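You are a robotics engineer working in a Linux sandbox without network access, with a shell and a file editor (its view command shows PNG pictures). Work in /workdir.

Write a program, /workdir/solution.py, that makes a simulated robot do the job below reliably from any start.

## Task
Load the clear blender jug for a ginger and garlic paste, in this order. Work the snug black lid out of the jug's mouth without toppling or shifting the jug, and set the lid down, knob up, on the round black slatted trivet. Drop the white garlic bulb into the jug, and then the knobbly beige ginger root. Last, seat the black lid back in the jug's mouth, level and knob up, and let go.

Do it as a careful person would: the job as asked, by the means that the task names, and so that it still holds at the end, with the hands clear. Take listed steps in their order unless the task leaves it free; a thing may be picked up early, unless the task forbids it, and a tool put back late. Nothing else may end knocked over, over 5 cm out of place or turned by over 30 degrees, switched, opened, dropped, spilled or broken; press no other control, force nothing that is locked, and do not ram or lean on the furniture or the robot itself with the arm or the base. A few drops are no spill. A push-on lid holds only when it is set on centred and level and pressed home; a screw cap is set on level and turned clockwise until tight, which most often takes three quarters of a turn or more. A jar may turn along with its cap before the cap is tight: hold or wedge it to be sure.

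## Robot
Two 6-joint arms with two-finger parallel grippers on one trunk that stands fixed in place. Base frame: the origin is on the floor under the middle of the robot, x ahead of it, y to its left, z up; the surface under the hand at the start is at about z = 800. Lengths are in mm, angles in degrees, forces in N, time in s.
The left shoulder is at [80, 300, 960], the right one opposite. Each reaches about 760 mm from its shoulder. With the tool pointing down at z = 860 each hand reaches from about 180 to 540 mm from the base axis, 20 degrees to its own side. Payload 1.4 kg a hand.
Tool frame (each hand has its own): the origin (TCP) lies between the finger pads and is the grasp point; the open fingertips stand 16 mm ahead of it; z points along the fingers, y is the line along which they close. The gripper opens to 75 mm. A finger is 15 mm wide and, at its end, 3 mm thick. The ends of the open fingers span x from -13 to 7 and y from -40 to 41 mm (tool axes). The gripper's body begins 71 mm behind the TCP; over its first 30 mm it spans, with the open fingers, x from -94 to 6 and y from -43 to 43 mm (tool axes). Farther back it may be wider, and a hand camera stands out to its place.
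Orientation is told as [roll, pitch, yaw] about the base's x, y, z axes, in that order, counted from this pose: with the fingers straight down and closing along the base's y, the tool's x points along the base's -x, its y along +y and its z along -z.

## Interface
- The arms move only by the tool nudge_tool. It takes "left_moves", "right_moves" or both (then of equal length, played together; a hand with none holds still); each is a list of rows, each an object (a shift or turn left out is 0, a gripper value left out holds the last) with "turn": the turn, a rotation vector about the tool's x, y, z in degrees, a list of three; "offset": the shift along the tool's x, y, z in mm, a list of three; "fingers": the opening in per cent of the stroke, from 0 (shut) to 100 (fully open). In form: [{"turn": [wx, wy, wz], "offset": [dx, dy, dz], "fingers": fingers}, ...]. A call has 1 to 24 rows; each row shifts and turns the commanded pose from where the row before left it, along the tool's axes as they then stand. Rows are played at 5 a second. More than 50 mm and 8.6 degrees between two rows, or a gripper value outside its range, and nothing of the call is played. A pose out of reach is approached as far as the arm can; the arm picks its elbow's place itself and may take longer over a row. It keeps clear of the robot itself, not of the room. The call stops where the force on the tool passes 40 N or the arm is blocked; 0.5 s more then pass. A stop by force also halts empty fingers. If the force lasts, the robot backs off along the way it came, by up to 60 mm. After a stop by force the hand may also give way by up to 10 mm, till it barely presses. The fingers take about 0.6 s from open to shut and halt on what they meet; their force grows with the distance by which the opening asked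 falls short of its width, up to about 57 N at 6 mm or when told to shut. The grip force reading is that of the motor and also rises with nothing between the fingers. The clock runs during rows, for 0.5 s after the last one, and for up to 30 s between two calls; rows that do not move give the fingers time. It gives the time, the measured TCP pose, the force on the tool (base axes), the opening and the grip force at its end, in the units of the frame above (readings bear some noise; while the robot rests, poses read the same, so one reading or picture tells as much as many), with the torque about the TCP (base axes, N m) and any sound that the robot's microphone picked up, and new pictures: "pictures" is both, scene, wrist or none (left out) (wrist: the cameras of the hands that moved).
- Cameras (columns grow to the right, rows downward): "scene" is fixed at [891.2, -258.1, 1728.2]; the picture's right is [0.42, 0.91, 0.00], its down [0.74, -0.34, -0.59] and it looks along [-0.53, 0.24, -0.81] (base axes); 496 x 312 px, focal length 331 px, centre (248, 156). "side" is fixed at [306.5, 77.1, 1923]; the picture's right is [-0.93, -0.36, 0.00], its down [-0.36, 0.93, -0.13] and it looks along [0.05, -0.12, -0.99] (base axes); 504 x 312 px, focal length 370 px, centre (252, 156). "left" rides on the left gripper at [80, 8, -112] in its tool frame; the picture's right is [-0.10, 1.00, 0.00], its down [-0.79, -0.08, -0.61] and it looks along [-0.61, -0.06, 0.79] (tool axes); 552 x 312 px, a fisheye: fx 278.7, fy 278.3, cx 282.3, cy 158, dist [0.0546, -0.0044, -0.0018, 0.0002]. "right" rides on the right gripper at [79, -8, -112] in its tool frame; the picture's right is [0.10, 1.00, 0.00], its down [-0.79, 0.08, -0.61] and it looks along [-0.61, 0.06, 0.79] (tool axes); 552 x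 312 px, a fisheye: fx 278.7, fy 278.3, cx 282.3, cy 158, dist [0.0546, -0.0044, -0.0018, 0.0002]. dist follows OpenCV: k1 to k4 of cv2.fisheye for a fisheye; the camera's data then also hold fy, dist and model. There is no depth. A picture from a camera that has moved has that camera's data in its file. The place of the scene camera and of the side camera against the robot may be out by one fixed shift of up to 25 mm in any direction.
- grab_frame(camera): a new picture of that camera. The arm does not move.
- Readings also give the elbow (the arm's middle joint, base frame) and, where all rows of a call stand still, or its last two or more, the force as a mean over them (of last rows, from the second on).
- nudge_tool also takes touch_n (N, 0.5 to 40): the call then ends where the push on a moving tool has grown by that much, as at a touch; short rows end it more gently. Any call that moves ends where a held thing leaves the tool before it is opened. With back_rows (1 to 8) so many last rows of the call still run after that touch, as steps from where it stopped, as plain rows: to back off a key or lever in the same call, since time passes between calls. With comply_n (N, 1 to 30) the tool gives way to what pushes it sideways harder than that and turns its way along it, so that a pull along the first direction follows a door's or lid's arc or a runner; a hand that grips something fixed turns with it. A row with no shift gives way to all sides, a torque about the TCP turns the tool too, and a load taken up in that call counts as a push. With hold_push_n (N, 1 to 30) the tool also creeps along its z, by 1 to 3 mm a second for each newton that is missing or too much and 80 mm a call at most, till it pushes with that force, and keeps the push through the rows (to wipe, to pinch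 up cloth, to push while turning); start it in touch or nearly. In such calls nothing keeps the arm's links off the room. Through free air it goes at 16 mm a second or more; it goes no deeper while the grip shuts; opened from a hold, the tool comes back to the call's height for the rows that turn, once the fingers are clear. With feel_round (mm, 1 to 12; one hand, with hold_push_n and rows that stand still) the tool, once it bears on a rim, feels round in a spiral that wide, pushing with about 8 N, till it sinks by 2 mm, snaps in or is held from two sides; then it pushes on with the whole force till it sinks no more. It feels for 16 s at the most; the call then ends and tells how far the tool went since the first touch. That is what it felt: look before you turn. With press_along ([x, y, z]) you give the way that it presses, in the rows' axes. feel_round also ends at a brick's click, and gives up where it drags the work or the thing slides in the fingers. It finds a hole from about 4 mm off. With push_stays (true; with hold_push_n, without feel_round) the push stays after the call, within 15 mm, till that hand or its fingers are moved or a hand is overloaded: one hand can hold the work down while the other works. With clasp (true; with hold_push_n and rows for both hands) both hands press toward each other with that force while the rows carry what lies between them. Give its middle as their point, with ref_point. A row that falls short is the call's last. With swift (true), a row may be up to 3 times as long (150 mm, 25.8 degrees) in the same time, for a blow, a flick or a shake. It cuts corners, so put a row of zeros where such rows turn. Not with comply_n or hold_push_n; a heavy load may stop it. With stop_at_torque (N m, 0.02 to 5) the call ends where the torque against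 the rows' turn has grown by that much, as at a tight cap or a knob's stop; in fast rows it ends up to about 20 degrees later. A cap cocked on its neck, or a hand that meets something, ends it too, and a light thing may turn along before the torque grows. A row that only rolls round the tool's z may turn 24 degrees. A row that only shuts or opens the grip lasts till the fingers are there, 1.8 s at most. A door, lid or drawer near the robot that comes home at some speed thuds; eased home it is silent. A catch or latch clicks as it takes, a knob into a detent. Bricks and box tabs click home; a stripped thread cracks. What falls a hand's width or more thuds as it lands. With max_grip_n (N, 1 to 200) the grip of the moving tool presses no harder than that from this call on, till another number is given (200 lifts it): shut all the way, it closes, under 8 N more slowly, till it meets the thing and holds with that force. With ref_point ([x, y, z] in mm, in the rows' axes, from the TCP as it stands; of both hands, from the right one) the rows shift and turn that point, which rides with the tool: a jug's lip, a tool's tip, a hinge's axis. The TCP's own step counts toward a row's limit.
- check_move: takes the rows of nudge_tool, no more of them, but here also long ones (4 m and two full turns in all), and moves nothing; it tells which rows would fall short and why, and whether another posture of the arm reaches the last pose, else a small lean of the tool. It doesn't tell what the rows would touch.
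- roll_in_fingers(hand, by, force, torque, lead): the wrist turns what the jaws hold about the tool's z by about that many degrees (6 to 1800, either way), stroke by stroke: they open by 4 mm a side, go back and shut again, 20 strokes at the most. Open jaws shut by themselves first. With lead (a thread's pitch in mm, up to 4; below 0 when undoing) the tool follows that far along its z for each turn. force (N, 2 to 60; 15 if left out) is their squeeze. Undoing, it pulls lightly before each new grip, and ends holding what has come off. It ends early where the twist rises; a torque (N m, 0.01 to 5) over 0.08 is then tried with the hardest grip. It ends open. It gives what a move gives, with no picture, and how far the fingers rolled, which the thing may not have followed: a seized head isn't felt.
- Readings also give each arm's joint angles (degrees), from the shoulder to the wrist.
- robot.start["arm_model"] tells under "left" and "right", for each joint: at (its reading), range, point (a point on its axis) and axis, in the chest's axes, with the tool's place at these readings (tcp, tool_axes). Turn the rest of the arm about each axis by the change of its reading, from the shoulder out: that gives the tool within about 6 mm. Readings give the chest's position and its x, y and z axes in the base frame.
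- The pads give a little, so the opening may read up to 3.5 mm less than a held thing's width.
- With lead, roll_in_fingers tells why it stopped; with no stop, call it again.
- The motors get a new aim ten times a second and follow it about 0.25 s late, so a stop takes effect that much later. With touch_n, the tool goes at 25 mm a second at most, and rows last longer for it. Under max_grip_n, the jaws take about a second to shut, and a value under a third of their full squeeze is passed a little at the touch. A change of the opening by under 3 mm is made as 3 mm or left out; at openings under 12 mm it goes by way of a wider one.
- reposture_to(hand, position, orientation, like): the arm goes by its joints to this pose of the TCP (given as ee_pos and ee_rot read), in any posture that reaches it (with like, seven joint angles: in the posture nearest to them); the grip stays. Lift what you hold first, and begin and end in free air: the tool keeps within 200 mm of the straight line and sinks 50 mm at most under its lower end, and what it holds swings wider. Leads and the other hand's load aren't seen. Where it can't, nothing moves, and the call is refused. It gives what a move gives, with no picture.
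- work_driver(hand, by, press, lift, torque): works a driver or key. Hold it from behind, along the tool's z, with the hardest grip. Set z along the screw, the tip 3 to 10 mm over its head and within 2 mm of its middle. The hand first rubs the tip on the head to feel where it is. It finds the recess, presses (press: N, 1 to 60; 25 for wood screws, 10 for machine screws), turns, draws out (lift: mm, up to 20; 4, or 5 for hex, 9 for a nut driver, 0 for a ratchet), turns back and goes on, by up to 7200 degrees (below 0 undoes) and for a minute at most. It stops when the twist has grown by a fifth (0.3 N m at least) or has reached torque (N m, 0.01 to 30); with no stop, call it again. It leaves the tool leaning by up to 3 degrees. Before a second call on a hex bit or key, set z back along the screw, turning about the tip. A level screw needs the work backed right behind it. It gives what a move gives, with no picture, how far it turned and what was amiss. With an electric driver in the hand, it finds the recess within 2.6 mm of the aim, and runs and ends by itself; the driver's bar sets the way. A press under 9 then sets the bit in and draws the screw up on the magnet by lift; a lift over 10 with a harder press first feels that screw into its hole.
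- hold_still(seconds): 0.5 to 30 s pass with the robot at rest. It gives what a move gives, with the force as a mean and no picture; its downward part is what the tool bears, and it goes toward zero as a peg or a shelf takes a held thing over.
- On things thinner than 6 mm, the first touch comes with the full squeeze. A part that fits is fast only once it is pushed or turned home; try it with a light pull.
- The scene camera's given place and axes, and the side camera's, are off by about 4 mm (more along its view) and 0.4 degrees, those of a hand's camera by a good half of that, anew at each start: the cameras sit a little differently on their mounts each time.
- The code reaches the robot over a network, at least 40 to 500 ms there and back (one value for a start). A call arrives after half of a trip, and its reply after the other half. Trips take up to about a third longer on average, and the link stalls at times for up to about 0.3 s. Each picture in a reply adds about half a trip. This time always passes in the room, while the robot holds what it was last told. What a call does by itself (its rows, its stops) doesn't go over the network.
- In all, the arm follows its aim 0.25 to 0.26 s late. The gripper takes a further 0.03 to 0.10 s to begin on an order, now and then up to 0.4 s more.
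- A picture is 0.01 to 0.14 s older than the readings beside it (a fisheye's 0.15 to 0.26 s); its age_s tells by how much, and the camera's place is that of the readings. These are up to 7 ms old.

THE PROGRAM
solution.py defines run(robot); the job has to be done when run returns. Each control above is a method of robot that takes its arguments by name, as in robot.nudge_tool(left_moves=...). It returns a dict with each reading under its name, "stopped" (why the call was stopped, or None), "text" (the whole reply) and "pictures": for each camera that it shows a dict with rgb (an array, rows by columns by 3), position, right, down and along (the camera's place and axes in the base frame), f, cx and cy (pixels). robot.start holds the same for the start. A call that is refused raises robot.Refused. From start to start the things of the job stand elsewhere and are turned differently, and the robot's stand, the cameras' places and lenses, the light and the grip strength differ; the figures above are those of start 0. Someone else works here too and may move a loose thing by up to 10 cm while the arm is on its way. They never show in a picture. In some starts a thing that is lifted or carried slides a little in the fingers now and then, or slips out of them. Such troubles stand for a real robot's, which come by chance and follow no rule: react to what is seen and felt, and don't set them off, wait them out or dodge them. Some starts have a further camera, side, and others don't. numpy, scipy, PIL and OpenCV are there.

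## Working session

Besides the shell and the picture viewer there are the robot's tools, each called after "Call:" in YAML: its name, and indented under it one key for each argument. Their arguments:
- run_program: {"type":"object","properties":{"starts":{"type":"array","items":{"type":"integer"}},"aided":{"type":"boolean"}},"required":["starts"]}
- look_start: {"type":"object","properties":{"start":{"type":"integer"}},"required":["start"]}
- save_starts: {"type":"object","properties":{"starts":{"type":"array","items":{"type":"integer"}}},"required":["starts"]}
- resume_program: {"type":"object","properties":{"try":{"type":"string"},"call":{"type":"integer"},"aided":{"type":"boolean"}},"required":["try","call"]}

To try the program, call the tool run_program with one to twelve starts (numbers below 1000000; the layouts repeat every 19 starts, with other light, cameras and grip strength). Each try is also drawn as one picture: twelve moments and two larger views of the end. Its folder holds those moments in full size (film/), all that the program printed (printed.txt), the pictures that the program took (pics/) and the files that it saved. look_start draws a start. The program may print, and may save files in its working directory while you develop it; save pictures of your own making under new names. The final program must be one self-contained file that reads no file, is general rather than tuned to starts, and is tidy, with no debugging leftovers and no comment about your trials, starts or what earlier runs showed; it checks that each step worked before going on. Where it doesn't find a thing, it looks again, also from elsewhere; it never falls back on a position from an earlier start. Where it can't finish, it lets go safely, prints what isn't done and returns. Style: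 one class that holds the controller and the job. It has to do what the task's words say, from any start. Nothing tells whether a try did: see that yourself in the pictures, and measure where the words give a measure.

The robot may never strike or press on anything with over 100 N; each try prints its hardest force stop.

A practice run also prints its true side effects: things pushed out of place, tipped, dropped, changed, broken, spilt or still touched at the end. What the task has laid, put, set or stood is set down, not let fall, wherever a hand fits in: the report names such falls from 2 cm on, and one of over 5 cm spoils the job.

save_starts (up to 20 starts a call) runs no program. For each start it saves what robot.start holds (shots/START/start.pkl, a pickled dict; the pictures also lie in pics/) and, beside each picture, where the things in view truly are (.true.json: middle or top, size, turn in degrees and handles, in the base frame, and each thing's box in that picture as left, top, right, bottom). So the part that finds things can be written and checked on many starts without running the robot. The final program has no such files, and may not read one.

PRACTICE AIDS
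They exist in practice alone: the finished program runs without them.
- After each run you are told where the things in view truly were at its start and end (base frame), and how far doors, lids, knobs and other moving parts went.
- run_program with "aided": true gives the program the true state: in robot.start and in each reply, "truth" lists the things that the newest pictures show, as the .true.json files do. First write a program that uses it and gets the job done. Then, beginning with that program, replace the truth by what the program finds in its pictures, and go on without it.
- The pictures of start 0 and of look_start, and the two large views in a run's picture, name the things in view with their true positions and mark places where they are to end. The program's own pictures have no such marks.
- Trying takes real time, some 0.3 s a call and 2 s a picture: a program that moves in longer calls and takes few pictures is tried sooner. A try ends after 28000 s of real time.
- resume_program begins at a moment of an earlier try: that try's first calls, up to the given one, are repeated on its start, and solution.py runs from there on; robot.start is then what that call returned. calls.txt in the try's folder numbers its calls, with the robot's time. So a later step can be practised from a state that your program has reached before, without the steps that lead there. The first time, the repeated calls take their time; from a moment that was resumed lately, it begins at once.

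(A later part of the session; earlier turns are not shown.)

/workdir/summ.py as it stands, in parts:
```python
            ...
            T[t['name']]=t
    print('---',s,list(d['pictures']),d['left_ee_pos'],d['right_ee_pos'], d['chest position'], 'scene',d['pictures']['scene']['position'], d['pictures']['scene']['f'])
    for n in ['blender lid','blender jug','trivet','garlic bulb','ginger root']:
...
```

View /workdir/pics/m0.png

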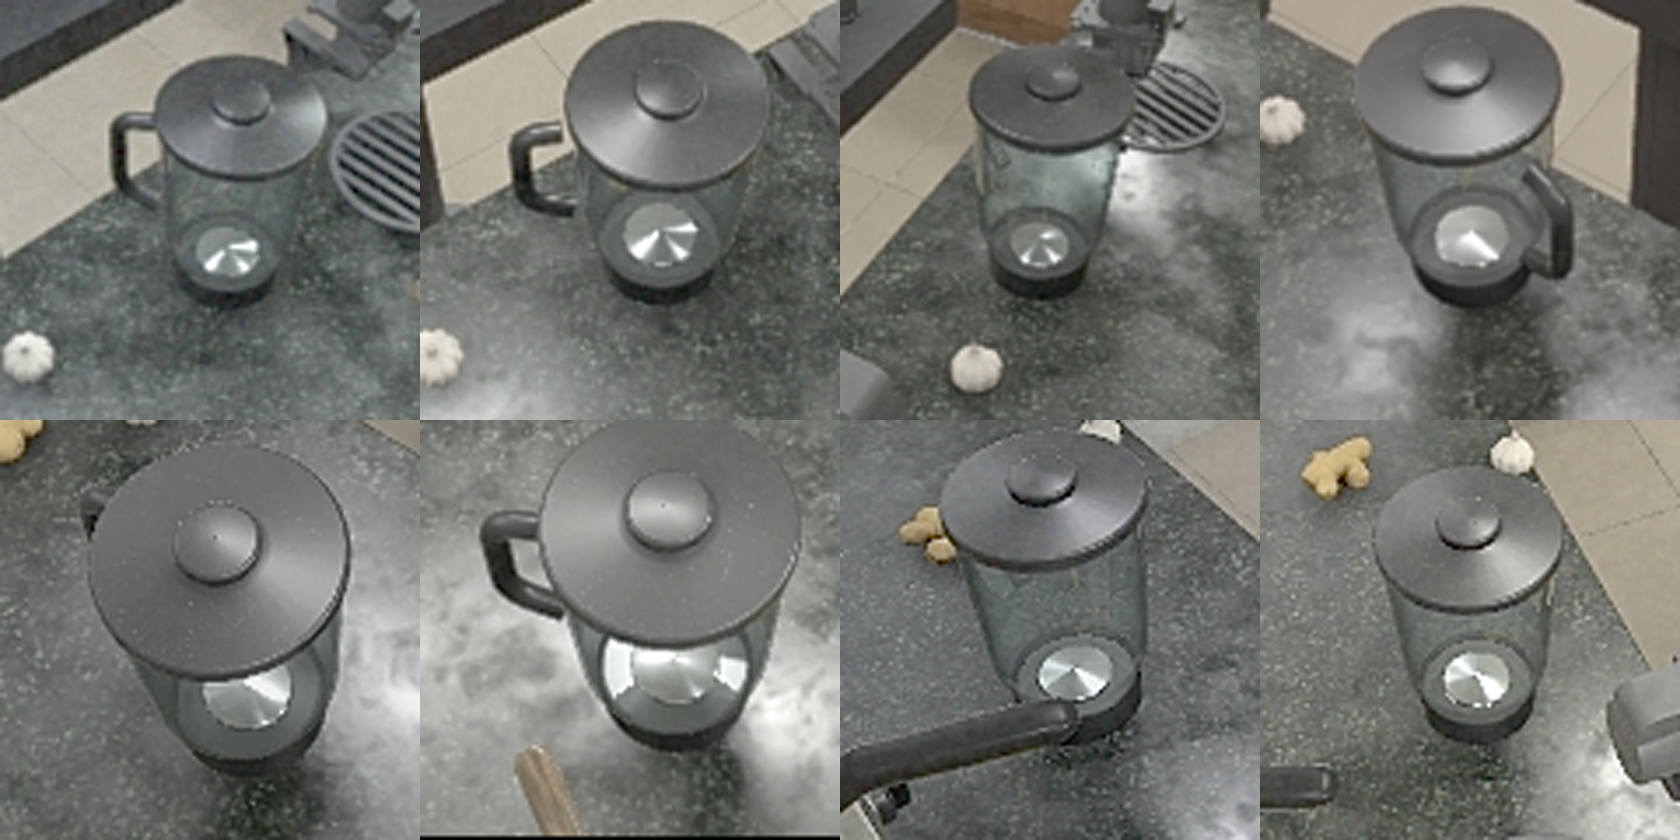

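View /workdir/pics/m1.png

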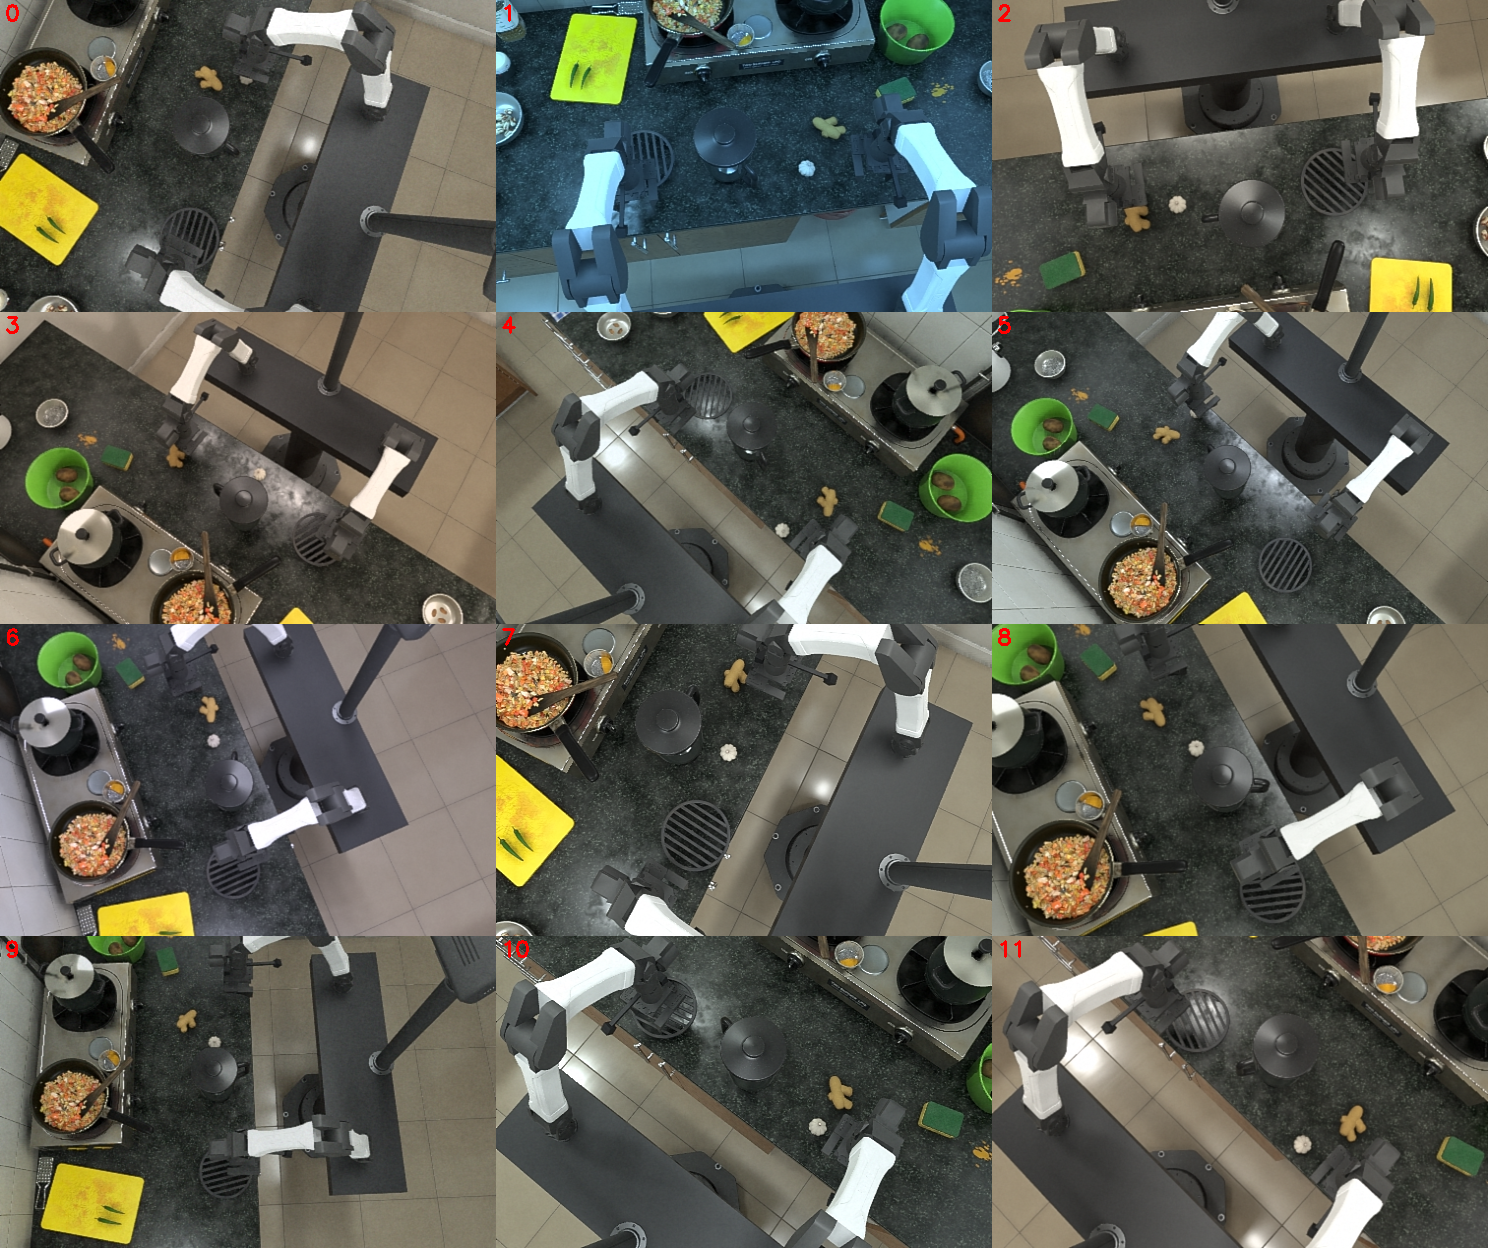

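```bash
mkdir -p /workdir/dev; cd /workdir/dev; cat > kin.py <<'E'
import numpy as np
from scipy.spatial.transform import Rotation as Rot
R0=np.diag([-1.,1,-1])
def rv(v): return Rot.from_rotvec(np.asarray(v,float),degrees=True).as_matrix()
def rvec(R): return Rot.from_matrix(R).as_rotvec(degrees=True)
def from_rpy(r): return Rot.from_euler('xyz',r,degrees=True).as_matrix()@R0
def to_rpy(R): return Rot.from_matrix(R@R0).as_euler('xyz',degrees=True)
def aim(heading,tilt,spin=0.):
    return rv([0,0,heading])@rv([0,-tilt,0])@rv([0,0,spin])@R0
def rod(a,t):
    K=np.array([[0,-a[2],a[1]],[a[2],0,-a[0]],[-a[1],a[0],0]])
    return np.eye(3)+np.sin(t)*K+(1-np.cos(t))*K@K
class Kin:
    J=[0,1,3,4,5,6]
    def __init__(s,m,chest):
        s.q0=np.array(m['at'])[s.J]; s.rng=np.array(m['range'])[s.J]
        s.pt=np.array(m['point'])[s.J]+chest; s.ax=np.array(m['axis'])[s.J]
        s.ax/=np.linalg.norm(s.ax,axis=1)[:,None]
        s.tcp=np.array(m['tcp'])+chest; s.R=Rot.from_matrix(np.array(m['tool_axes']).T).as_matrix()
    def fk(s,q):
        R=np.eye(3);t=np.zeros(3);P=[];A=[]
        for i in range(6):
            P.append(R@s.pt[i]+t);A.append(R@s.ax[i])
            Ri=rod(s.ax[i],np.radians(q[i]-s.q0[i]))
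            t=t+R@(s.pt[i]-Ri@s.pt[i]);R=R@Ri
        return R@s.tcp+t,R@s.R,np.array(P),np.array(A)
    def ik(s,p,R,q=None,it=60):
        q=np.array(s.q0 if q is None else q,float)
        for _ in range(it):
            p1,R1,P,A=s.fk(q)
            e=np.r_[p-p1,200*np.radians(rvec(R@R1.T))]
            if np.linalg.norm(e)<0.05: break
            J=np.vstack([np.cross(A,p1-P).T,200*A.T])
            dq=np.degrees(np.linalg.solve(J.T@J+25*np.eye(6),J.T@e))
            dq*=min(1,20/np.abs(dq).max())
            q=np.clip(q+dq,s.rng[:,0],s.rng[:,1])
        return q,np.linalg.norm(e)
E
cat > t1.py <<'E'
from kin import *
import pickle
np.set_printoptions(precision=0,suppress=True,linewidth=160)
d=pickle.load(open('../shots/0/start.pkl','rb'))
K=Kin(d['arm_model']['left'],np.array(d['chest position']))
for name,p in [('lid630',[630,0,1026]),('lid630up',[630,0,1070]),('lid580',[580,-50,1070]),('lid502',[502,-90,1070]),('lid428',[428,113,1070]),('tr',[437,141,851]),('tr',[455,377,851]),('tr',[647,339,851]),('tr hi',[647,339,1070])]:
    p=np.array(p,float)
    h=np.degrees(np.arctan2(p[1]-300,p[0]-60))
    print(name,p)
    for tilt in [0,10,20,30,40,50,60,70]:
        q,e=K.ik(p,aim(h,tilt))
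        print('    ',tilt,q,round(e,1))
E
python3 t1.py
```

```text
lid630 [ 630.    0. 1026.]
     0 [28. 64. 12. 88. 90.  0.] 173.9
     10 [28. 63. 12. 84. 90.  0.] 149.6
     20 [28. 62. 12. 77. 90.  0.] 116.4
     30 [28. 62. 12. 70. 90.  0.] 83.1
     40 [28. 62. 12. 62. 90.  0.] 50.2
     50 [28. 58. 22. 50. 90.  0.] 17.6
     60 [28. 46. 49. 25. 90.  0.] 0.0
     70 [28. 38. 70.  2. 90.  0.] 0.0
lid630up [ 630.    0. 1070.]
     0 [28. 60. 12. 88. 90.  0.] 185.8
     10 [28. 59. 12. 87. 90.  0.] 167.2
     20 [28. 59. 12. 79. 90.  0.] 134.0
     30 [28. 58. 12. 72. 90.  0.] 100.7
     40 [28. 58. 12. 65. 90.  0.] 67.6
     50 [28. 58. 13. 57. 90.  0.] 34.1
     60 [28. 53. 25. 42. 90.  0.] 0.0
     70 [28. 38. 60. 12. 90.  0.] 0.0
lid580 [ 580.  -50. 1070.]
     0 [34. 60. 12. 88. 90.  0.] 171.1
     10 [34. 59. 12. 88. 90.  0.] 155.5
     20 [34. 58. 12. 81. 90.  0.] 122.6
     30 [34. 57. 13. 70. 90.  0.] 79.2
     40 [34. 52. 22. 64. 90.  0.] 63.3
     50 [34. 53. 22. 55. 90.  0.] 24.6
     60 [34. 43. 43. 34. 90.  0.] 0.0
     70 [34. 33. 68.  9. 90.  0.] 0.0
lid502 [ 502.  -90. 1070.]
     0 [41. 57. 13. 88. 90.  0.] 139.6
     10 [41. 53. 22. 79. 90.  0.] 111.3
     20 [41. 52. 22. 78. 90.  0.] 92.7
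     30 [41. 50. 23. 75. 90.  0.] 73.4
     40 [41. 48. 27. 64. 90.  0.] 33.6
     50 [41. 45. 32. 53. 90.  0.] 0.0
     60 [41. 31. 64. 26. 90.  0.] 0.0
     70 [41. 24. 82.  4. 90.  0.] 0.0
lid428 [ 428.  113. 1070.]
     0 [27. 40. 29. 81. 90.  0.] 140.7
     10 [27. 42. 22. 88. 90.  0.] 137.0
     20 [27. 30. 45. 85. 90.  0.] 0.0
     30 [27. 16. 67. 66. 90.  0.] 0.0
     40 [27.  6. 84. 50. 90.  0.] 0.0
     50 [27. -3. 99. 34. 90.  0.] 0.0
     60 [ 27. -10. 112.  18.  90.   0.] 0.0
     70 [ 27. -15. 124.   1.  90.   0.] 0.0
tr [437. 141. 851.]
     0 [23. 45. 71. 64. 90.  0.] 0.0
     10 [23. 35. 87. 48. 90.  0.] 0.0
     20 [ 23.  27. 101.  32.  90.   0.] 0.0
     30 [ 23.  20. 114.  16.  90.   0.] 0.0
     40 [ 23.  15. 126.  -1.  90.   0.] 0.0
     50 [ 23.  12. 137. -19.  90.   0.] 0.0
     60 [ 23.  13. 146. -39.  90.   0.] 0.0
     70 [ 23.  19. 153. -62.  90.   0.] 0.0
tr [455. 377. 851.]
     0 [-11.  43.  74.  62.  90.   0.] 0.0
     10 [-11.  34.  90.  47.  90.   0.] 0.0
     20 [-11.  25. 103.  31.  90.   0.] 0.0
     30 [-11.  18. 116.  15.  90.   0.] 0.0
     40 [-11.  13. 128.  -1.  90.   0.] 0.0
     50 [-11.  11. 138. -19.  90.   0.] 0.0
     60 [-11.  12. 148. -40.  90.   0.] 0.0
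     70 [-11.  18. 155. -63.  90.   0.] 0.0
tr [647. 339. 851.]
     0 [-4. 78. 12. 84. 90.  0.] 91.6
     10 [-4. 77. 12. 77. 90.  0.] 58.7
     20 [-4. 77. 12. 70. 90.  0.] 25.7
     30 [-4. 62. 42. 46. 90.  0.] 0.0
     40 [-4. 50. 68. 21. 90.  0.] 0.0
     50 [-4. 45. 85.  1. 90.  0.] 0.0
     60 [ -4.  42.  97. -19.  90.   0.] 0.0
     70 [ -4.  43. 106. -39.  90.   0.] 0.0
tr hi [ 647.  339. 1070.]
     0 [-4. 58. 12. 88. 90. -0.] 140.7
     10 [-4. 57. 12. 88. 90. -0.] 121.3
     20 [-4. 56. 12. 85. 90.  0.] 97.7
     30 [-4. 55. 12. 78. 90.  0.] 64.9
     40 [-4. 55. 12. 71. 90.  0.] 31.8
     50 [-4. 45. 33. 52. 90.  0.] 0.0
     60 [-4. 30. 64. 25. 90.  0.] 0.0
     70 [-4. 24. 82.  4. 90.  0.] 0.0
```

```bash
cd /workdir; cat dev/kin.py > solution.py; cat >> solution.py <<'E'
import os,time
def show(r,tag=''):
    print(tag,r['time'],r['stopped'],'L',r['left_ee_pos'],r['left_ee_rot'],r['left_contact_force'],'R',r['right_ee_pos'],r['right_ee_rot'],r['right_contact_force'])
def run(robot):
    print(os.getcwd(), os.path.exists('/workdir/dev/kin.py'), os.cpu_count())
    print([a for a in dir(robot) if not a.startswith('_')])
    print(robot.start.keys())
    print(robot.start.get('truth'))
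    show(robot.start)
    for i in range(2):
        r=robot.nudge_tool(left_moves=[{}]*2,pictures='none');show(r,'zero')
    print(r['text']); print(r.keys())
    for i in range(3):
        r=robot.nudge_tool(left_moves=[{'offset':[0,0,-20]}],pictures='none');show(r,'up20')
    for i in range(6):
        r=robot.nudge_tool(left_moves=[{'offset':[0,0,2]}],pictures='none');show(r,'down2')
    for i in range(6):
        r=robot.nudge_tool(left_moves=[{'offset':[0,0,-2]}],pictures='none');show(r,'up2')
    for i in range(6):
        r=robot.nudge_tool(left_moves=[{'offset':[0,2,0]}],pictures='none');show(r,'y2')
    for i in range(6):
        r=robot.nudge_tool(left_moves=[{'offset':[0,-2,0]}],pictures='none');show(r,'y-2')
    r=robot.hold_still(seconds=1);show(r,'hold')
    print(r['text'])
    c=robot.check_move(left_moves=[{'offset':[-300,0,0]}]);print(c)
    c=robot.check_move(left_moves=[{'offset':[-30,0,0]}]);print(c)
    r=robot.reposture_to(hand='left',position=[400,250,1100],orientation=[0,-40,-30]);show(r,'repost');print(r['text'])
    r=robot.nudge_tool(left_moves=[{}]*2,pictures='both');show(r,'zero')
    print(r['text'],r['pictures'].keys())
    r=robot.grab_frame(camera='left');print(r.keys(),r['text'])
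E
```

```text
(no output)
```

Call:
run_program:
  starts: [0]
  aided: true

```text
start 0: the program ran to its end; ended at 28 s after 35 calls; force stops 0; side effects: none; picture: runs/002_start0/film.png
truly, at the start (base frame, mm): blender lid middle [494.0, -55.0, 1012.0], turned 166.0 degrees; trivet middle [441.0, 241.0, 809.0], turned 95.0 degrees; garlic bulb middle [457.0, -279.0, 821.0], turned -48.0 degrees; blender jug middle [470.0, -49.0, 903.0], turned 166.0 degrees; ginger root middle [565.0, -227.0, 815.0], turned -26.0 degrees; seed husk middle [504.0, 634.0, 808.0], turned 10.0 degrees; right burner knob middle [757.0, -344.0, 868.0], turned to 0.0 degrees (shut 0.0, open 180.0); husk bowl middle [500.0, 650.0, 818.0], turned -90.0 degrees; sponge middle [660.0, -550.0, 816.0]; seed husk middle [482.0, 656.0, 808.0], turned 80.0 degrees; seed husk middle [512.0, 664.0, 808.0], turned -70.0 degrees; jackfruit seed middle [678.0, 565.0, 811.0], turned -47.0 degrees; jackfruit seed middle [700.0, 573.0, 812.0], turned 0.0 degrees; jackfruit seed middle [713.0, 558.0, 810.0], turned -7.0 degrees; jackfruit seed middle [688.0, 595.0, 811.0], turned -76.0 degrees; jackfruit seed middle [671.0, 621.0, 811.0], turned 59.0 degrees
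truly, at the end (base frame, mm): blender lid middle [494.0, -55.0, 1012.0], turned 166.0 degrees; trivet middle [441.0, 241.0, 809.0], turned 95.0 degrees; garlic bulb middle [457.0, -279.0, 821.0], turned -48.0 degrees; blender jug middle [470.0, -49.0, 903.0], turned 166.0 degrees; ginger root middle [565.0, -227.0, 815.0], turned -26.0 degrees; right burner knob middle [757.0, -344.0, 868.0], turned to 0.0 degrees (shut 0.0, open 180.0); sponge middle [660.0, -550.0, 816.0]
truly, parts that move: right burner knob turns from 0 (shut) to 180 (open) degrees: 0 at the start, 0 to 0 on the way, 0 at the end
 'foot_top_z': [804.0, 818.0]}, {'name': 'jackfruit seed', 'centre': [700.0, 573.0, 812.0], 'size': [33.0, 17.0, 16.0], 'yaw': 0.0, 'tilt': 0, 'foot_top_z': [804.0, 820.0]}, {'name': 'jackfruit seed', 'centre': [713.0, 558.0, 810.0], 'size': [29.0, 19.0, 12.0], 'yaw': -7.0, 'tilt': 0, 'foot_top_z': [804.0, 816.0]}, {'name': 'jackfruit seed', 'centre': [688.0, 595.0, 811.0], 'size': [29.0, 19.0, 15.0], 'yaw': -76.0, 'tilt': 0, 'foot_top_z': [804.0, 819.0]}, {'name': 'jackfruit seed', 'centre': [671.0, 621.0, 811.0], 'size': [31.0, 20.0, 14.0], 'yaw': 59.0, 'tilt': 0, 'foot_top_z': [804.0, 818.0]}], 'pictures': {}}
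repost 27.1 None L [401.2, 251.5, 1104.2] [0.7, -40.7, -30.0] [0.3, 0.6, 2.4] R [393.6, -297.1, 884.3] [0.4, 0.7, 0.7] [0.2, -0.3, 0.0]
time: 27.1
left_ee_pos: [401.2, 251.5, 1104.2]
left_ee_rot: [0.7, -40.7, -30.0]
left_contact_force: [0.3, 0.6, 2.4]
left_wrist_torque: [-0.01, 0.0, 0.09]
left_grip_width: 75.1
left_grip_force: 0.0
left_joint angles: [2.6, -5.2, 0.0, 86.9, 60.6, 73.2, -21.4]
left_elbow: [56.0, 300.1, 1223.0]
right_ee_pos: [393.6, -297.1, 884.3]
right_ee_rot: [0.4, 0.7, 0.7]
right_contact_force: [0.2, -0.3, 0.0]
right_wrist_torque: [0.0, 0.01, 0.0]
right_grip_width: 75.1
right_grip_force: 0.0
right_joint angles: [0.4, 26.8, 0.0, 93.5, 60.5, 89.6, -0.3]
right_elbow: [199.1, -298.8, 1196.0]
chest position: [-0.1, 0.1, 960.0]
chest axes: [[1.0, 0.0001, 0.0], [-0.0001, 1.0, 0.0], [0.0, 0.0, 1.0]]
zero 28.1 None L [401.1, 251.4, 1104.1] [0.7, -40.7, -30.1] [-0.9, -0.7, -0.1] R [393.6, -297.2, 884.3] [0.4, 0.7, 0.7] [-0.5, -0.1, -0.5]
time: 28.1
left_ee_pos: [401.1, 251.4, 1104.1]
left_ee_rot: [0.7, -40.7, -30.1]
left_contact_force: [-0.9, -0.7, -0.1]
left_mean force: [-0.88, 0.42, 0.18]
left_wrist_torque: [-0.05, -0.02, 0.03]
left_grip_width: 75.1
left_grip_force: 0.1
left_joint angles: [2.7, -5.2, 0.0, 86.9, 60.6, 73.2, -21.4]
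left_elbow: [56.0, 300.1, 1223.0]
right_ee_pos: [393.6, -297.2, 884.3]
right_ee_rot: [0.4, 0.7, 0.7]
right_contact_force: [-0.5, -0.1, -0.5]
right_mean force: [-0.07, -0.09, 0.17]
right_wrist_torque: [-0.01, 0.01, 0.02]
right_grip_width: 75.1
right_grip_force: 0.1
right_joint angles: [0.3, 26.8, 0.0, 93.5, 60.5, 89.6, -0.3]
right_elbow: [199.1, -298.8, 1196.0]
left joints allow a turn about the tool's z of: [100.0, -150.0]
chest position: [0.0, 0.1, 960.0]
chest axes: [[1.0, 0.0, 0.0], [0.0, 1.0, 0.0], [0.0, 0.0, 1.0]] dict_keys(['scene', 'left'])
dict_keys(['stopped', 'text', 'taken', 'truth', 'pictures']) taken
```

```bash
cd /workdir; ls -R runs/002_start0 | head -40; cut -c1-260 runs/002_start0/printed.txt | head -110; cut -c1-200 runs/002_start0/calls.txt | head -5
```

```text
runs/002_start0:
calls.txt
film
film.png
pics
printed.txt
solution.py

runs/002_start0/film:
00_0s.png
01_5s.png
02_5s.png
03_11s.png
04_11s.png
05_17s.png
06_17s.png
07_22s.png
08_22s.png
09_28s.png
10_28s.png
11_28s.png

runs/002_start0/pics:
000_left.json
000_left.png
000_right.json
000_right.png
000_scene.json
000_scene.png
000_side.json
000_side.png
038_left.json
038_left.png
038_scene.json
038_scene.png
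039_left.json
039_left.png
/workdir/runs/002_start0 True 2
['Refused', 'start']
dict_keys(['stopped', 'text', 'time', 'left_ee_pos', 'left_ee_rot', 'left_contact_force', 'left_wrist_torque', 'left_grip_width', 'left_grip_force', 'left_joint angles', 'left_elbow', 'right_ee_pos', 'right_ee_rot', 'right_contact_force', 'right_wrist_torque',
[{'name': 'blender lid', 'centre': [494.0, -55.0, 1012.0], 'size': [148.0, 144.0, 39.0], 'yaw': 166.0, 'tilt': 0, 'foot_top_z': [993.0, 1032.0], 'handles': [[494.0, -55.0, 1026.0]]}, {'name': 'trivet', 'centre': [441.0, 241.0, 809.0], 'size': [180.0, 180.0, 18
 0.0 None L [393.5, 299.5, 891.0] [0.4, 0.9, -0.4] [0.0, 0.3, 0.8] R [393.6, -297.3, 884.3] [0.4, 0.7, 0.6] [-0.2, 0.5, 0.5]
zero 1.0 None L [393.5, 299.3, 891.0] [0.4, 0.9, -0.4] [-1.2, 0.5, -0.2] R [393.6, -297.1, 884.3] [0.4, 0.7, 0.7] [-1.5, -0.3, 0.4]
zero 2.0 None L [393.5, 299.3, 891.0] [0.4, 0.9, -0.4] [-0.4, -0.1, -0.6] R [393.6, -297.1, 884.3] [0.4, 0.7, 0.7] [0.1, 0.1, 0.0]
time: 2.0
left_ee_pos: [393.5, 299.3, 891.0]
left_ee_rot: [0.4, 0.9, -0.4]
left_contact_force: [-0.4, -0.1, -0.6]
left_mean force: [0.2, 0.13, 0.25]
left_wrist_torque: [0.01, 0.02, -0.01]
left_grip_width: 75.1
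left_grip_force: 0.0
left_joint angles: [0.3, 26.5, 0.0, 92.5, 62.0, 90.4, -0.2]
left_elbow: [198.1, 299.1, 1195.8]
right_ee_pos: [393.6, -297.1, 884.3]
right_ee_rot: [0.4, 0.7, 0.7]
right_contact_force: [0.1, 0.1, 0.0]
right_mean force: [-0.29, 0.19, 0.02]
right_wrist_torque: [0.0, -0.06, 0.0]
right_grip_width: 75.1
right_grip_force: 0.1
right_joint angles: [0.4, 26.8, 0.0, 93.5, 60.5, 89.6, -0.3]
right_elbow: [199.1, -298.8, 1196.0]
left joints allow a turn about the tool's z of: [120.0, -120.0]
chest position: [0.0, 0.1, 960.0]
chest axes: [[1.0, 0.0, 0.0], [0.0, 1.0, 0.0], [0.0, 0.0, 1.0]]
dict_keys(['stopped', 'text', 'time', 'left_ee_pos', 'left_ee_rot', 'left_contact_force', 'left_mean force', 'left_wrist_torque', 'left_grip_width', 'left_grip_force', 'left_joint angles', 'left_elbow', 'right_ee_pos', 'right_ee_rot', 'right_contact_force', 'r
up20 2.9 None L [391.6, 300.0, 904.0] [0.4, 1.8, -0.4] [1.1, -0.2, -1.9] R [393.6, -297.1, 884.3] [0.4, 0.7, 0.7] [0.8, -0.4, 0.3]
up20 3.7 None L [392.4, 299.8, 925.1] [0.4, 1.7, -0.4] [-2.1, -0.9, -3.2] R [393.6, -297.1, 884.3] [0.4, 0.7, 0.7] [-0.2, -0.5, -0.2]
up20 4.5 None L [392.1, 299.2, 945.0] [0.4, 1.9, -0.5] [-1.7, 1.2, -3.3] R [393.6, -297.1, 884.3] [0.4, 0.7, 0.7] [0.6, -0.3, 0.5]
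down2 5.3 None L [393.6, 299.5, 945.5] [0.4, 1.6, -0.4] [0.7, -0.4, -1.3] R [393.6, -297.1, 884.3] [0.4, 0.7, 0.7] [-0.3, -0.3, -1.0]
down2 6.2 None L [394.3, 299.4, 944.8] [0.4, 1.4, -0.4] [5.2, 0.5, 1.9] R [393.6, -297.1, 884.3] [0.4, 0.7, 0.7] [-0.7, 0.9, 0.0]
down2 7.0 None L [394.1, 299.4, 943.4] [0.4, 1.3, -0.4] [4.3, -0.5, 1.1] R [393.6, -297.1, 884.3] [0.4, 0.7, 0.7] [0.0, 0.8, -0.7]
down2 7.8 None L [394.4, 299.3, 941.6] [0.4, 1.3, -0.4] [3.5, -1.0, 1.2] R [393.6, -297.1, 884.3] [0.4, 0.7, 0.7] [0.5, 0.4, 0.6]
down2 8.6 None L [394.5, 299.2, 939.9] [0.4, 1.2, -0.4] [3.6, -0.1, 1.0] R [393.6, -297.1, 884.3] [0.4, 0.7, 0.7] [-0.1, 0.8, -0.5]
down2 9.4 None L [393.5, 299.3, 937.3] [0.4, 1.4, -0.4] [4.7, 0.1, 1.7] R [393.6, -297.1, 884.3] [0.4, 0.7, 0.7] [-0.5, -0.3, 0.0]
up2 10.2 None L [393.4, 299.0, 937.4] [0.4, 1.4, -0.5] [1.3, -0.9, -1.4] R [393.6, -297.1, 884.3] [0.4, 0.7, 0.7] [0.2, 0.0, 0.0]
up2 11.0 None L [392.9, 299.4, 938.4] [0.4, 1.6, -0.4] [-2.0, -0.4, -2.7] R [393.6, -297.1, 884.3] [0.4, 0.7, 0.7] [-0.8, 0.1, 0.3]
up2 11.8 None L [392.8, 299.8, 939.2] [0.4, 1.6, -0.4] [0.3, -1.0, -1.7] R [393.6, -297.1, 884.3] [0.4, 0.7, 0.7] [0.5, -0.3, -0.3]
up2 12.6 None L [393.9, 299.6, 942.4] [0.4, 1.4, -0.4] [-0.9, -0.6, -2.1] R [393.6, -297.2, 884.3] [0.4, 0.7, 0.7] [0.4, 0.1, 0.8]
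up2 13.5 None L [392.8, 299.5, 943.1] [0.4, 1.7, -0.4] [-0.4, 0.2, -3.0] R [393.6, -297.2, 884.3] [0.4, 0.7, 0.7] [-0.1, 0.9, -0.3]
up2 14.3 None L [393.2, 299.1, 945.3] [0.4, 1.6, -0.5] [0.6, 0.4, -1.9] R [393.6, -297.1, 884.3] [0.4, 0.7, 0.7] [-0.2, -0.1, -0.3]
y2 15.1 None L [393.4, 299.9, 945.5] [0.4, 1.6, -0.4] [-1.6, -0.1, -1.9] R [393.6, -297.2, 884.3] [0.4, 0.7, 0.7] [-0.4, 0.3, -0.1]
y2 15.9 None L [393.8, 301.3, 945.8] [0.4, 1.5, -0.4] [4.4, -1.3, 0.5] R [393.6, -297.1, 884.3] [0.4, 0.7, 0.7] [-0.4, 0.0, 0.4]
y2 16.8 None L [393.5, 303.8, 945.6] [0.4, 1.5, -0.3] [-0.5, -0.5, -1.4] R [393.6, -297.2, 884.3] [0.4, 0.7, 0.7] [-0.6, -0.1, 0.2]
y2 17.6 None L [393.8, 305.0, 945.9] [0.4, 1.5, -0.4] [-0.1, -1.2, -1.1] R [393.6, -297.2, 884.3] [0.4, 0.7, 0.7] [0.1, 0.7, -0.1]
y2 18.4 None L [393.8, 307.1, 945.9] [0.4, 1.5, -0.4] [0.6, -0.2, -0.9] R [393.6, -297.2, 884.3] [0.4, 0.7, 0.7] [0.7, -0.2, 0.9]
y2 19.2 None L [393.8, 309.6, 945.8] [0.4, 1.5, -0.4] [1.6, -0.5, -1.6] R [393.6, -297.2, 884.3] [0.4, 0.7, 0.7] [-0.3, -1.0, 0.1]
y-2 20.0 None L [393.8, 309.2, 945.8] [0.4, 1.5, -0.4] [-0.9, -1.5, -0.7] R [393.6, -297.2, 884.3] [0.4, 0.7, 0.7] [0.2, -0.1, 0.7]
y-2 20.9 None L [393.4, 307.7, 946.0] [0.4, 1.6, -0.5] [1.5, -0.1, -1.7] R [393.6, -297.2, 884.3] [0.4, 0.7, 0.7] [0.4, 0.1, -0.1]
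y-2 21.6 None L [393.4, 307.3, 946.0] [0.4, 1.5, -0.4] [1.8, 0.7, -0.9] R [393.6, -297.2, 884.3] [0.4, 0.7, 0.7] [-0.6, -0.4, -0.2]
y-2 22.5 None L [393.3, 305.1, 946.2] [0.4, 1.6, -0.5] [0.8, -0.2, -1.3] R [393.6, -297.2, 884.3] [0.4, 0.7, 0.7] [0.2, 0.2, -0.1]
y-2 23.3 None L [393.3, 302.6, 946.1] [0.4, 1.5, -0.4] [1.5, 0.3, -1.2] R [393.6, -297.2, 884.3] [0.4, 0.7, 0.7] [-0.5, 1.0, -0.2]
y-2 24.1 None L [393.4, 301.2, 946.3] [0.4, 1.6, -0.4] [-1.0, 0.5, -1.9] R [393.6, -297.2, 884.3] [0.4, 0.7, 0.7] [0.3, -0.2, 0.2]
hold 25.7 None L [393.4, 301.1, 946.3] [0.4, 1.5, -0.4] [-0.4, 1.0, -2.5] R [393.6, -297.2, 884.3] [0.4, 0.7, 0.7] [-0.3, -0.7, -0.4]
time: 25.7
left_ee_pos: [393.4, 301.1, 946.3]
left_ee_rot: [0.4, 1.5, -0.4]
left_contact_force: [-0.4, 1.0, -2.5]
left_mean force: [-0.45, 0.77, -1.42]
left_wrist_torque: [0.01, -0.03, -0.07]
left_grip_width: 75.1
left_grip_force: 0.1
left_joint angles: [0.0, 25.1, 0.0, 81.8, 74.7, 90.4, -0.4]
left_elbow: [192.0, 299.9, 1199.0]
right_ee_pos: [393.6, -297.2, 884.3]
right_ee_rot: [0.4, 0.7, 0.7]
right_contact_force: [-0.3, -0.7, -0.4]
right_mean force: [0.15, -0.2, -0.25]
right_wrist_torque: [0.02, 0.01, -0.01]
right_grip_width: 75.1
right_grip_force: 0.0
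right_joint angles: [0.3, 26.8, 0.0, 93.5, 60.5, 89.6, -0.3]
right_elbow: [199.1, -298.8, 1196.0]
chest position: [0.0, 0.1, 960.0]
chest axes: [[1.0, 0.0, 0.0], [0.0, 1.0, 0.0], [0.0, 0.0, 1.0]]
{'stopped': None, 'text': 'left hand would fall short: row 1 (row 1: joint 4 at its end (1 is at the shoulder); short by 221.0 mm and 0.0 degrees; no clear posture reaches the last pose from here)', 'left hand would fall short': 'row 1 (row 1: joint 4 at its e
{'stopped': None, 'text': 'every row is in reach', 'every row is in reach': '', 'truth': [{'name': 'blender lid', 'centre': [494.0, -55.0, 1012.0], 'size': [148.0, 144.0, 39.0], 'yaw': 166.0, 'tilt': 0, 'foot_top_z': [993.0, 1032.0], 'handles': [[494.0, -55.0,
repost 27.1 None L [401.2, 251.5, 1104.2] [0.7, -40.7, -30.0] [0.3, 0.6, 2.4] R [393.6, -297.1, 884.3] [0.4, 0.7, 0.7] [0.2, -0.3, 0.0]
time: 27.1
left_ee_pos: [401.2, 251.5, 1104.2]
left_ee_rot: [0.7, -40.7, -30.0]
left_contact_force: [0.3, 0.6, 2.4]
left_wrist_torque: [-0.01, 0.0, 0.09]
left_grip_width: 75.1
left_grip_force: 0.0
left_joint angles: [2.6, -5.2, 0.0, 86.9, 60.6, 73.2, -21.4]
left_elbow: [56.0, 300.1, 1223.0]
right_ee_pos: [393.6, -297.1, 884.3]
right_ee_rot: [0.4, 0.7, 0.7]
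right_contact_force: [0.2, -0.3, 0.0]
right_wrist_torque: [0.0, 0.01, 0.0]
right_grip_width: 75.1
right_grip_force: 0.0
right_joint angles: [0.4, 26.8, 0.0, 93.5, 60.5, 89.6, -0.3]
right_elbow: [199.1, -298.8, 1196.0]
chest position: [-0.1, 0.1, 960.0]
chest axes: [[1.0, 0.0001, 0.0], [-0.0001, 1.0, 0.0], [0.0, 0.0, 1.0]]
zero 28.1 None L [401.1, 251.4, 1104.1] [0.7, -40.7, -30.1] [-0.9, -0.7, -0.1] R [393.6, -297.2, 884.3] [0.4, 0.7, 0.7] [-0.5, -0.1, -0.5]
time: 28.1
left_ee_pos: [401.1, 251.4, 1104.1]
left_ee_rot: [0.7, -40.7, -30.1]
left_contact_force: [-0.9, -0.7, -0.1]
left_mean force: [-0.88, 0.42, 0.18]
left_wrist_torque: [-0.05, -0.02, 0.03]
left_grip_width: 75.1
left_grip_force: 0.1
1 1.0 s nudge_tool
2 2.0 s nudge_tool
3 2.9 s nudge_tool
4 3.7 s nudge_tool
5 4.5 s nudge_tool
```

```bash
cd /workdir/dev; cat > base.py <<'E'
from kin import *
import cv2,pickle
np.set_printoptions(precision=1,suppress=True,linewidth=200)
def project(c,P):
    P=np.asarray(P,float)-c['position']
    x,y,z=P@c['right'],P@c['down'],P@c['along']
    if 'dist' in c:
        r=np.hypot(x,y)+1e-9;t=np.arctan2(r,z);k=c['dist']
        td=t*(1+k[0]*t**2+k[1]*t**4+k[2]*t**6+k[3]*t**8)
        return np.stack([c['cx']+c['f']*td*x/r,c['cy']+c['fy']*td*y/r],-1)
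    return np.stack([c['cx']+c['f']*x/z,c['cy']+c['f']*y/z],-1)
def rays(c,uv):
    uv=np.asarray(uv,float)
    x=(uv[...,0]-c['cx'])/c['f'];y=(uv[...,1]-c['cy'])/c.get('fy',c['f'])
    if 'dist' in c:
        td=np.hypot(x,y)+1e-9;t=td.copy();k=c['dist']
        for _ in range(6): t=td/(1+k[0]*t**2+k[1]*t**4+k[2]*t**6+k[3]*t**8)
        x,y,z=np.sin(t)*x/td,np.sin(t)*y/td,np.cos(t)
    else: z=np.ones_like(x)
    d=x[...,None]*c['right']+y[...,None]*c['down']+z[...,None]*c['along']
    return d/np.linalg.norm(d,axis=-1,keepdims=True)
class Bot:
    def __init__(s,robot):
        s.robot=robot;s.r=robot.start;s.T={};s.note(s.r)
        d=robot.start if 'arm_model' in robot.start else pickle.load(open('/workdir/shots/0/start.pkl','rb'))
        s.K={h:Kin(d['arm_model'][h],np.array([0,0,960.])) for h in('left','right')}
    def note(s,r):
        if 'left_ee_pos' in r: s.r=r
        for t in r.get('truth') or []: s.T[t['name']]=t
        return r
    def pose(s,h): return np.array(s.r[h+'_ee_pos']),from_rpy(s.r[h+'_ee_rot'])
    def q(s,h): return np.array(s.r[h+'_joint angles'])[Kin.J]
    def torows(s,h,path):
        p,R=s.pose(h);rows=[]
        for p1,R1 in path:
            rows.append({'offset':(R.T@(p1-p)).tolist(),'turn':rvec(R.T@R1).tolist()});p,R=p1,R1
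        return rows
    def play(s,h,rows,**k):
        for i in range(0,len(rows),24):
            kk=dict(k)
            if i+24<len(rows): kk.pop('pictures',None)
            r=s.note(s.robot.nudge_tool(**{h+'_moves':rows[i:i+24]},**kk))
            if r['stopped']: print('STOPPED',r['stopped']);break
        return r
    def line(s,h,p1,R1=None,step=40,**k):
        p,R=s.pose(h);R1=R if R1 is None else R1;p1=np.array(p1,float)
        w=rvec(R1@R.T);n=int(max(1,np.ceil(np.linalg.norm(p1-p)/step),np.ceil(np.linalg.norm(w)/8)))
        return s.play(h,s.torows(h,[(p+(p1-p)*i/n,rv(w*i/n)@R) for i in range(1,n+1)]),**k)
    def jmove(s,h,p1,R1,**k):
        K=s.K[h];q0=s.q(h);q1,e=K.ik(np.array(p1,float),R1,q0)
        if e>1: print('IK fail',h,p1,e,q1)
        for n in range(1,100):
            path=[K.fk(q0+(q1-q0)*i/n)[:2] for i in range(1,n+1)]
            rows=s.torows(h,path)
            if max(np.linalg.norm(r['offset']) for r in rows)<45 and max(np.linalg.norm(r['turn']) for r in rows)<8: break
        return s.play(h,rows,**k)
    def grip(s,h,f,**k): return s.play(h,[{'fingers':f}],**k)
    def show(s,h,tag=''):
        r=s.r;print(tag,h,'t',r['time'],r[h+'_ee_pos'],r[h+'_ee_rot'],'F',r[h+'_contact_force'],'T',r[h+'_wrist_torque'],'w',r[h+'_grip_width'],r[h+'_grip_force'],'q',s.q(h))
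    def truth(s,*names):
        for n in names:
            for k,t in s.T.items():
                if n in k and 'seed' not in k: print('     ',k,t['centre'],'yaw',t.get('yaw'),'tilt',t.get('tilt'),t.get('foot_top_z'),t.get('handles'))
    def snap(s,c): return s.note(s.robot.grab_frame(camera=c))['pictures'][c]
    def heading(s,h,p): return np.degrees(np.arctan2(p[1]-(300 if h=='left' else -300),p[0]-60))
E
cat > ../solution.py <<'E'
import sys
sys.path.insert(0,'/workdir/dev')
from exp import run
E
cat > exp.py <<'E'
from base import *
def run(robot):
    b=Bot(robot)
    k=np.array(b.T['blender lid']['handles'][0])
    h=b.heading('left',k)
    b.line('left',b.pose('left')[0]+[0,0,60])
    b.line('right',b.pose('right')[0]+[0,0,60])
    u=np.array([np.cos(np.radians(h)),np.sin(np.radians(h)),0])
    for back,up,tilt in [(200,80,25),(150,80,35),(100,60,45),(60,40,50),(35,25,50)]:
        b.jmove('left',k-u*back+[0,0,up],aim(h,tilt));b.show('left');b.snap('left')
    hd=np.array(b.T['blender jug']['handles'][0])
    h=b.heading('right',hd);u=np.array([np.cos(np.radians(h)),np.sin(np.radians(h)),0])
    for back,up,tilt in [(120,20,25),(80,20,45)]:
        b.jmove('right',hd-u*back+[0,0,up],aim(h,tilt));b.show('right');b.snap('right')
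    b.snap('scene')
E
cat > mont.py <<'E'
import sys,glob,cv2,numpy as np
# usage: mont.py out cols scale gamma files...
out,cols,sc,g=sys.argv[1],int(sys.argv[2]),float(sys.argv[3]),float(sys.argv[4])
ims=[]
for f in sys.argv[5:]:
    im=cv2.imread(f);im=(255*(im/255.)**g).astype('uint8')
    im=cv2.resize(im,(int(552*sc),int(312*sc)),interpolation=cv2.INTER_CUBIC if sc>1 else cv2.INTER_AREA)
    cv2.putText(im,'/'.join(f.split('/')[-3::2])[-34:],(3,12),0,0.4,(0,255,255),1);ims.append(im)
while len(ims)%cols: ims.append(ims[0]*0)
cv2.imwrite(out,np.vstack([np.hstack(ims[i:i+cols]) for i in range(0,len(ims),cols)]))
E
```

```text
(no output)
```

Call:
run_program:
  starts: [2]
  aided: true

```text
start 2: the program ran to its end; ended at 12 s after 17 calls; force stops 0; side effects: none; picture: runs/003_start2/film.png
truly, at the start (base frame, mm): blender lid middle [530.0, 0.0, 1012.0], turned -90.0 degrees; trivet middle [476.0, 234.0, 809.0], turned -139.0 degrees; garlic bulb middle [483.0, -188.0, 821.0], turned -51.0 degrees; blender jug middle [530.0, -25.0, 903.0], turned -90.0 degrees; ginger root middle [494.0, -299.0, 815.0], turned 19.0 degrees; sponge middle [610.0, -500.0, 816.0]; right burner knob middle [707.0, -294.0, 868.0], turned to 0.0 degrees (shut 0.0, open 180.0); left burner knob middle [707.0, 50.0, 868.0], turned to 0.0 degrees (shut 0.0, open 180.0); jackfruit seed middle [628.0, 615.0, 811.0], turned -47.0 degrees; chilli middle [780.0, 400.0, 816.0], turned -20.0 degrees; husk bowl middle [450.0, 700.0, 818.0], turned -90.0 degrees; jackfruit seed middle [663.0, 608.0, 810.0], turned -7.0 degrees; seed husk middle [432.0, 706.0, 808.0], turned 80.0 degrees; seed husk middle [462.0, 714.0, 808.0], turned -70.0 degrees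; chilli middle [795.0, 435.0, 816.0], turned -14.0 degrees; jackfruit seed bowl middle [660.0, 645.0, 825.0], turned -90.0 degrees
truly, at the end (base frame, mm): blender lid middle [530.0, 0.0, 1012.0], turned -90.0 degrees; trivet middle [476.0, 234.0, 809.0], turned -139.0 degrees; garlic bulb middle [483.0, -188.0, 821.0], turned -51.0 degrees; blender jug middle [530.0, -25.0, 903.0], turned -90.0 degrees; ginger root middle [494.0, -299.0, 815.0], turned 19.0 degrees; left burner knob middle [707.0, 50.0, 868.0], turned to 0.0 degrees (shut 0.0, open 180.0); wooden spatula middle [774.0, 39.0, 995.0], turned 39.0 degrees; small steel bowl middle [771.0, -66.0, 933.0], turned -90.0 degrees; right burner knob middle [707.0, -294.0, 868.0], turned to 0.0 degrees (shut 0.0, open 180.0); red frying pan middle [799.0, 96.0, 978.0], turned 155.0 degrees; brass burner cap middle [876.0, 54.0, 933.0], turned -90.0 degrees; pan support middle [876.0, 54.0, 932.0], turned -90.0 degrees; sponge middle [610.0, -500.0, 816.0]
truly, parts that move: right burner knob turns from 0 (shut) to 180 (open) degrees: 0 at the start, 0 to 0 on the way, 0 at the end; left burner knob turns from 0 (shut) to 180 (open) degrees: 0 at the start, 0 to 0 on the way, 0 at the end
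 left t 3.9 [361.8, 104.9, 1107.3] [0.3, -25.0, -32.6] F [-3.4, 3.2, -6.0] T [-0.11, -0.04, -0.07] w 75.0 0.0 q [33.  13.  60.7 81.3 90.5  0.5]
 left t 5.0 [401.4, 82.5, 1111.1] [0.2, -35.3, -32.6] F [-2.9, 0.7, -2.8] T [0.04, -0.02, 0.08] w 75.0 0.0 q [32.5 12.6 63.9 68.2 90.1 -0.1]
 left t 6.3 [445.3, 55.2, 1084.4] [0.1, -44.7, -32.4] F [4.3, -4.1, 4.6] T [0.08, 0.08, 0.09] w 75.0 0.2 q [32.5 12.3 75.8 47.3 90.1  0. ]
 left t 7.5 [478.6, 32.9, 1072.8] [0.1, -51.2, -32.7] F [4.6, -3.4, 4.2] T [0.06, 0.1, 0.05] w 75.0 0.1 q [32.5 15.  79.  34.8 90.  -0.1]
 left t 8.5 [498.5, 20.0, 1045.1] [-0.2, -49.3, -32.5] F [-5.4, 2.4, -2.2] T [0.08, 0.11, 0.05] w 75.0 0.1 q [32.5 21.4 75.6 33.7 89.9  0. ]
 right t 10.2 [419.0, -152.2, 951.0] [-0.2, -25.1, 22.7] F [-0.4, -1.1, -1.1] T [0.02, 0.03, 0.08] w 75.0 0.0 q [22.5 12.1 98.6 44.1 90.1 -0.2]
 right t 11.6 [457.4, -139.0, 946.1] [0.0, -45.1, 21.9] F [4.3, 2.3, 0.6] T [-0.01, 0.1, 0.03] w 75.0 0.1 q [ 22.1   6.3 114.9  13.7  90.1   0.1]
```

```bash
cd /workdir; ls runs/003_start2/pics/*.png; python3 dev/mont.py pics/m0.png 3 1 0.7 $(ls runs/003_start2/pics/*.png | grep -v 000_)
```

```text
runs/003_start2/pics/000_left.png
runs/003_start2/pics/000_right.png
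runs/003_start2/pics/000_scene.png
runs/003_start2/pics/000_side.png
runs/003_start2/pics/004_left.png
runs/003_start2/pics/007_left.png
runs/003_start2/pics/009_left.png
runs/003_start2/pics/011_left.png
runs/003_start2/pics/013_left.png
runs/003_start2/pics/016_right.png
runs/003_start2/pics/018_right.png
runs/003_start2/pics/019_scene.png
```

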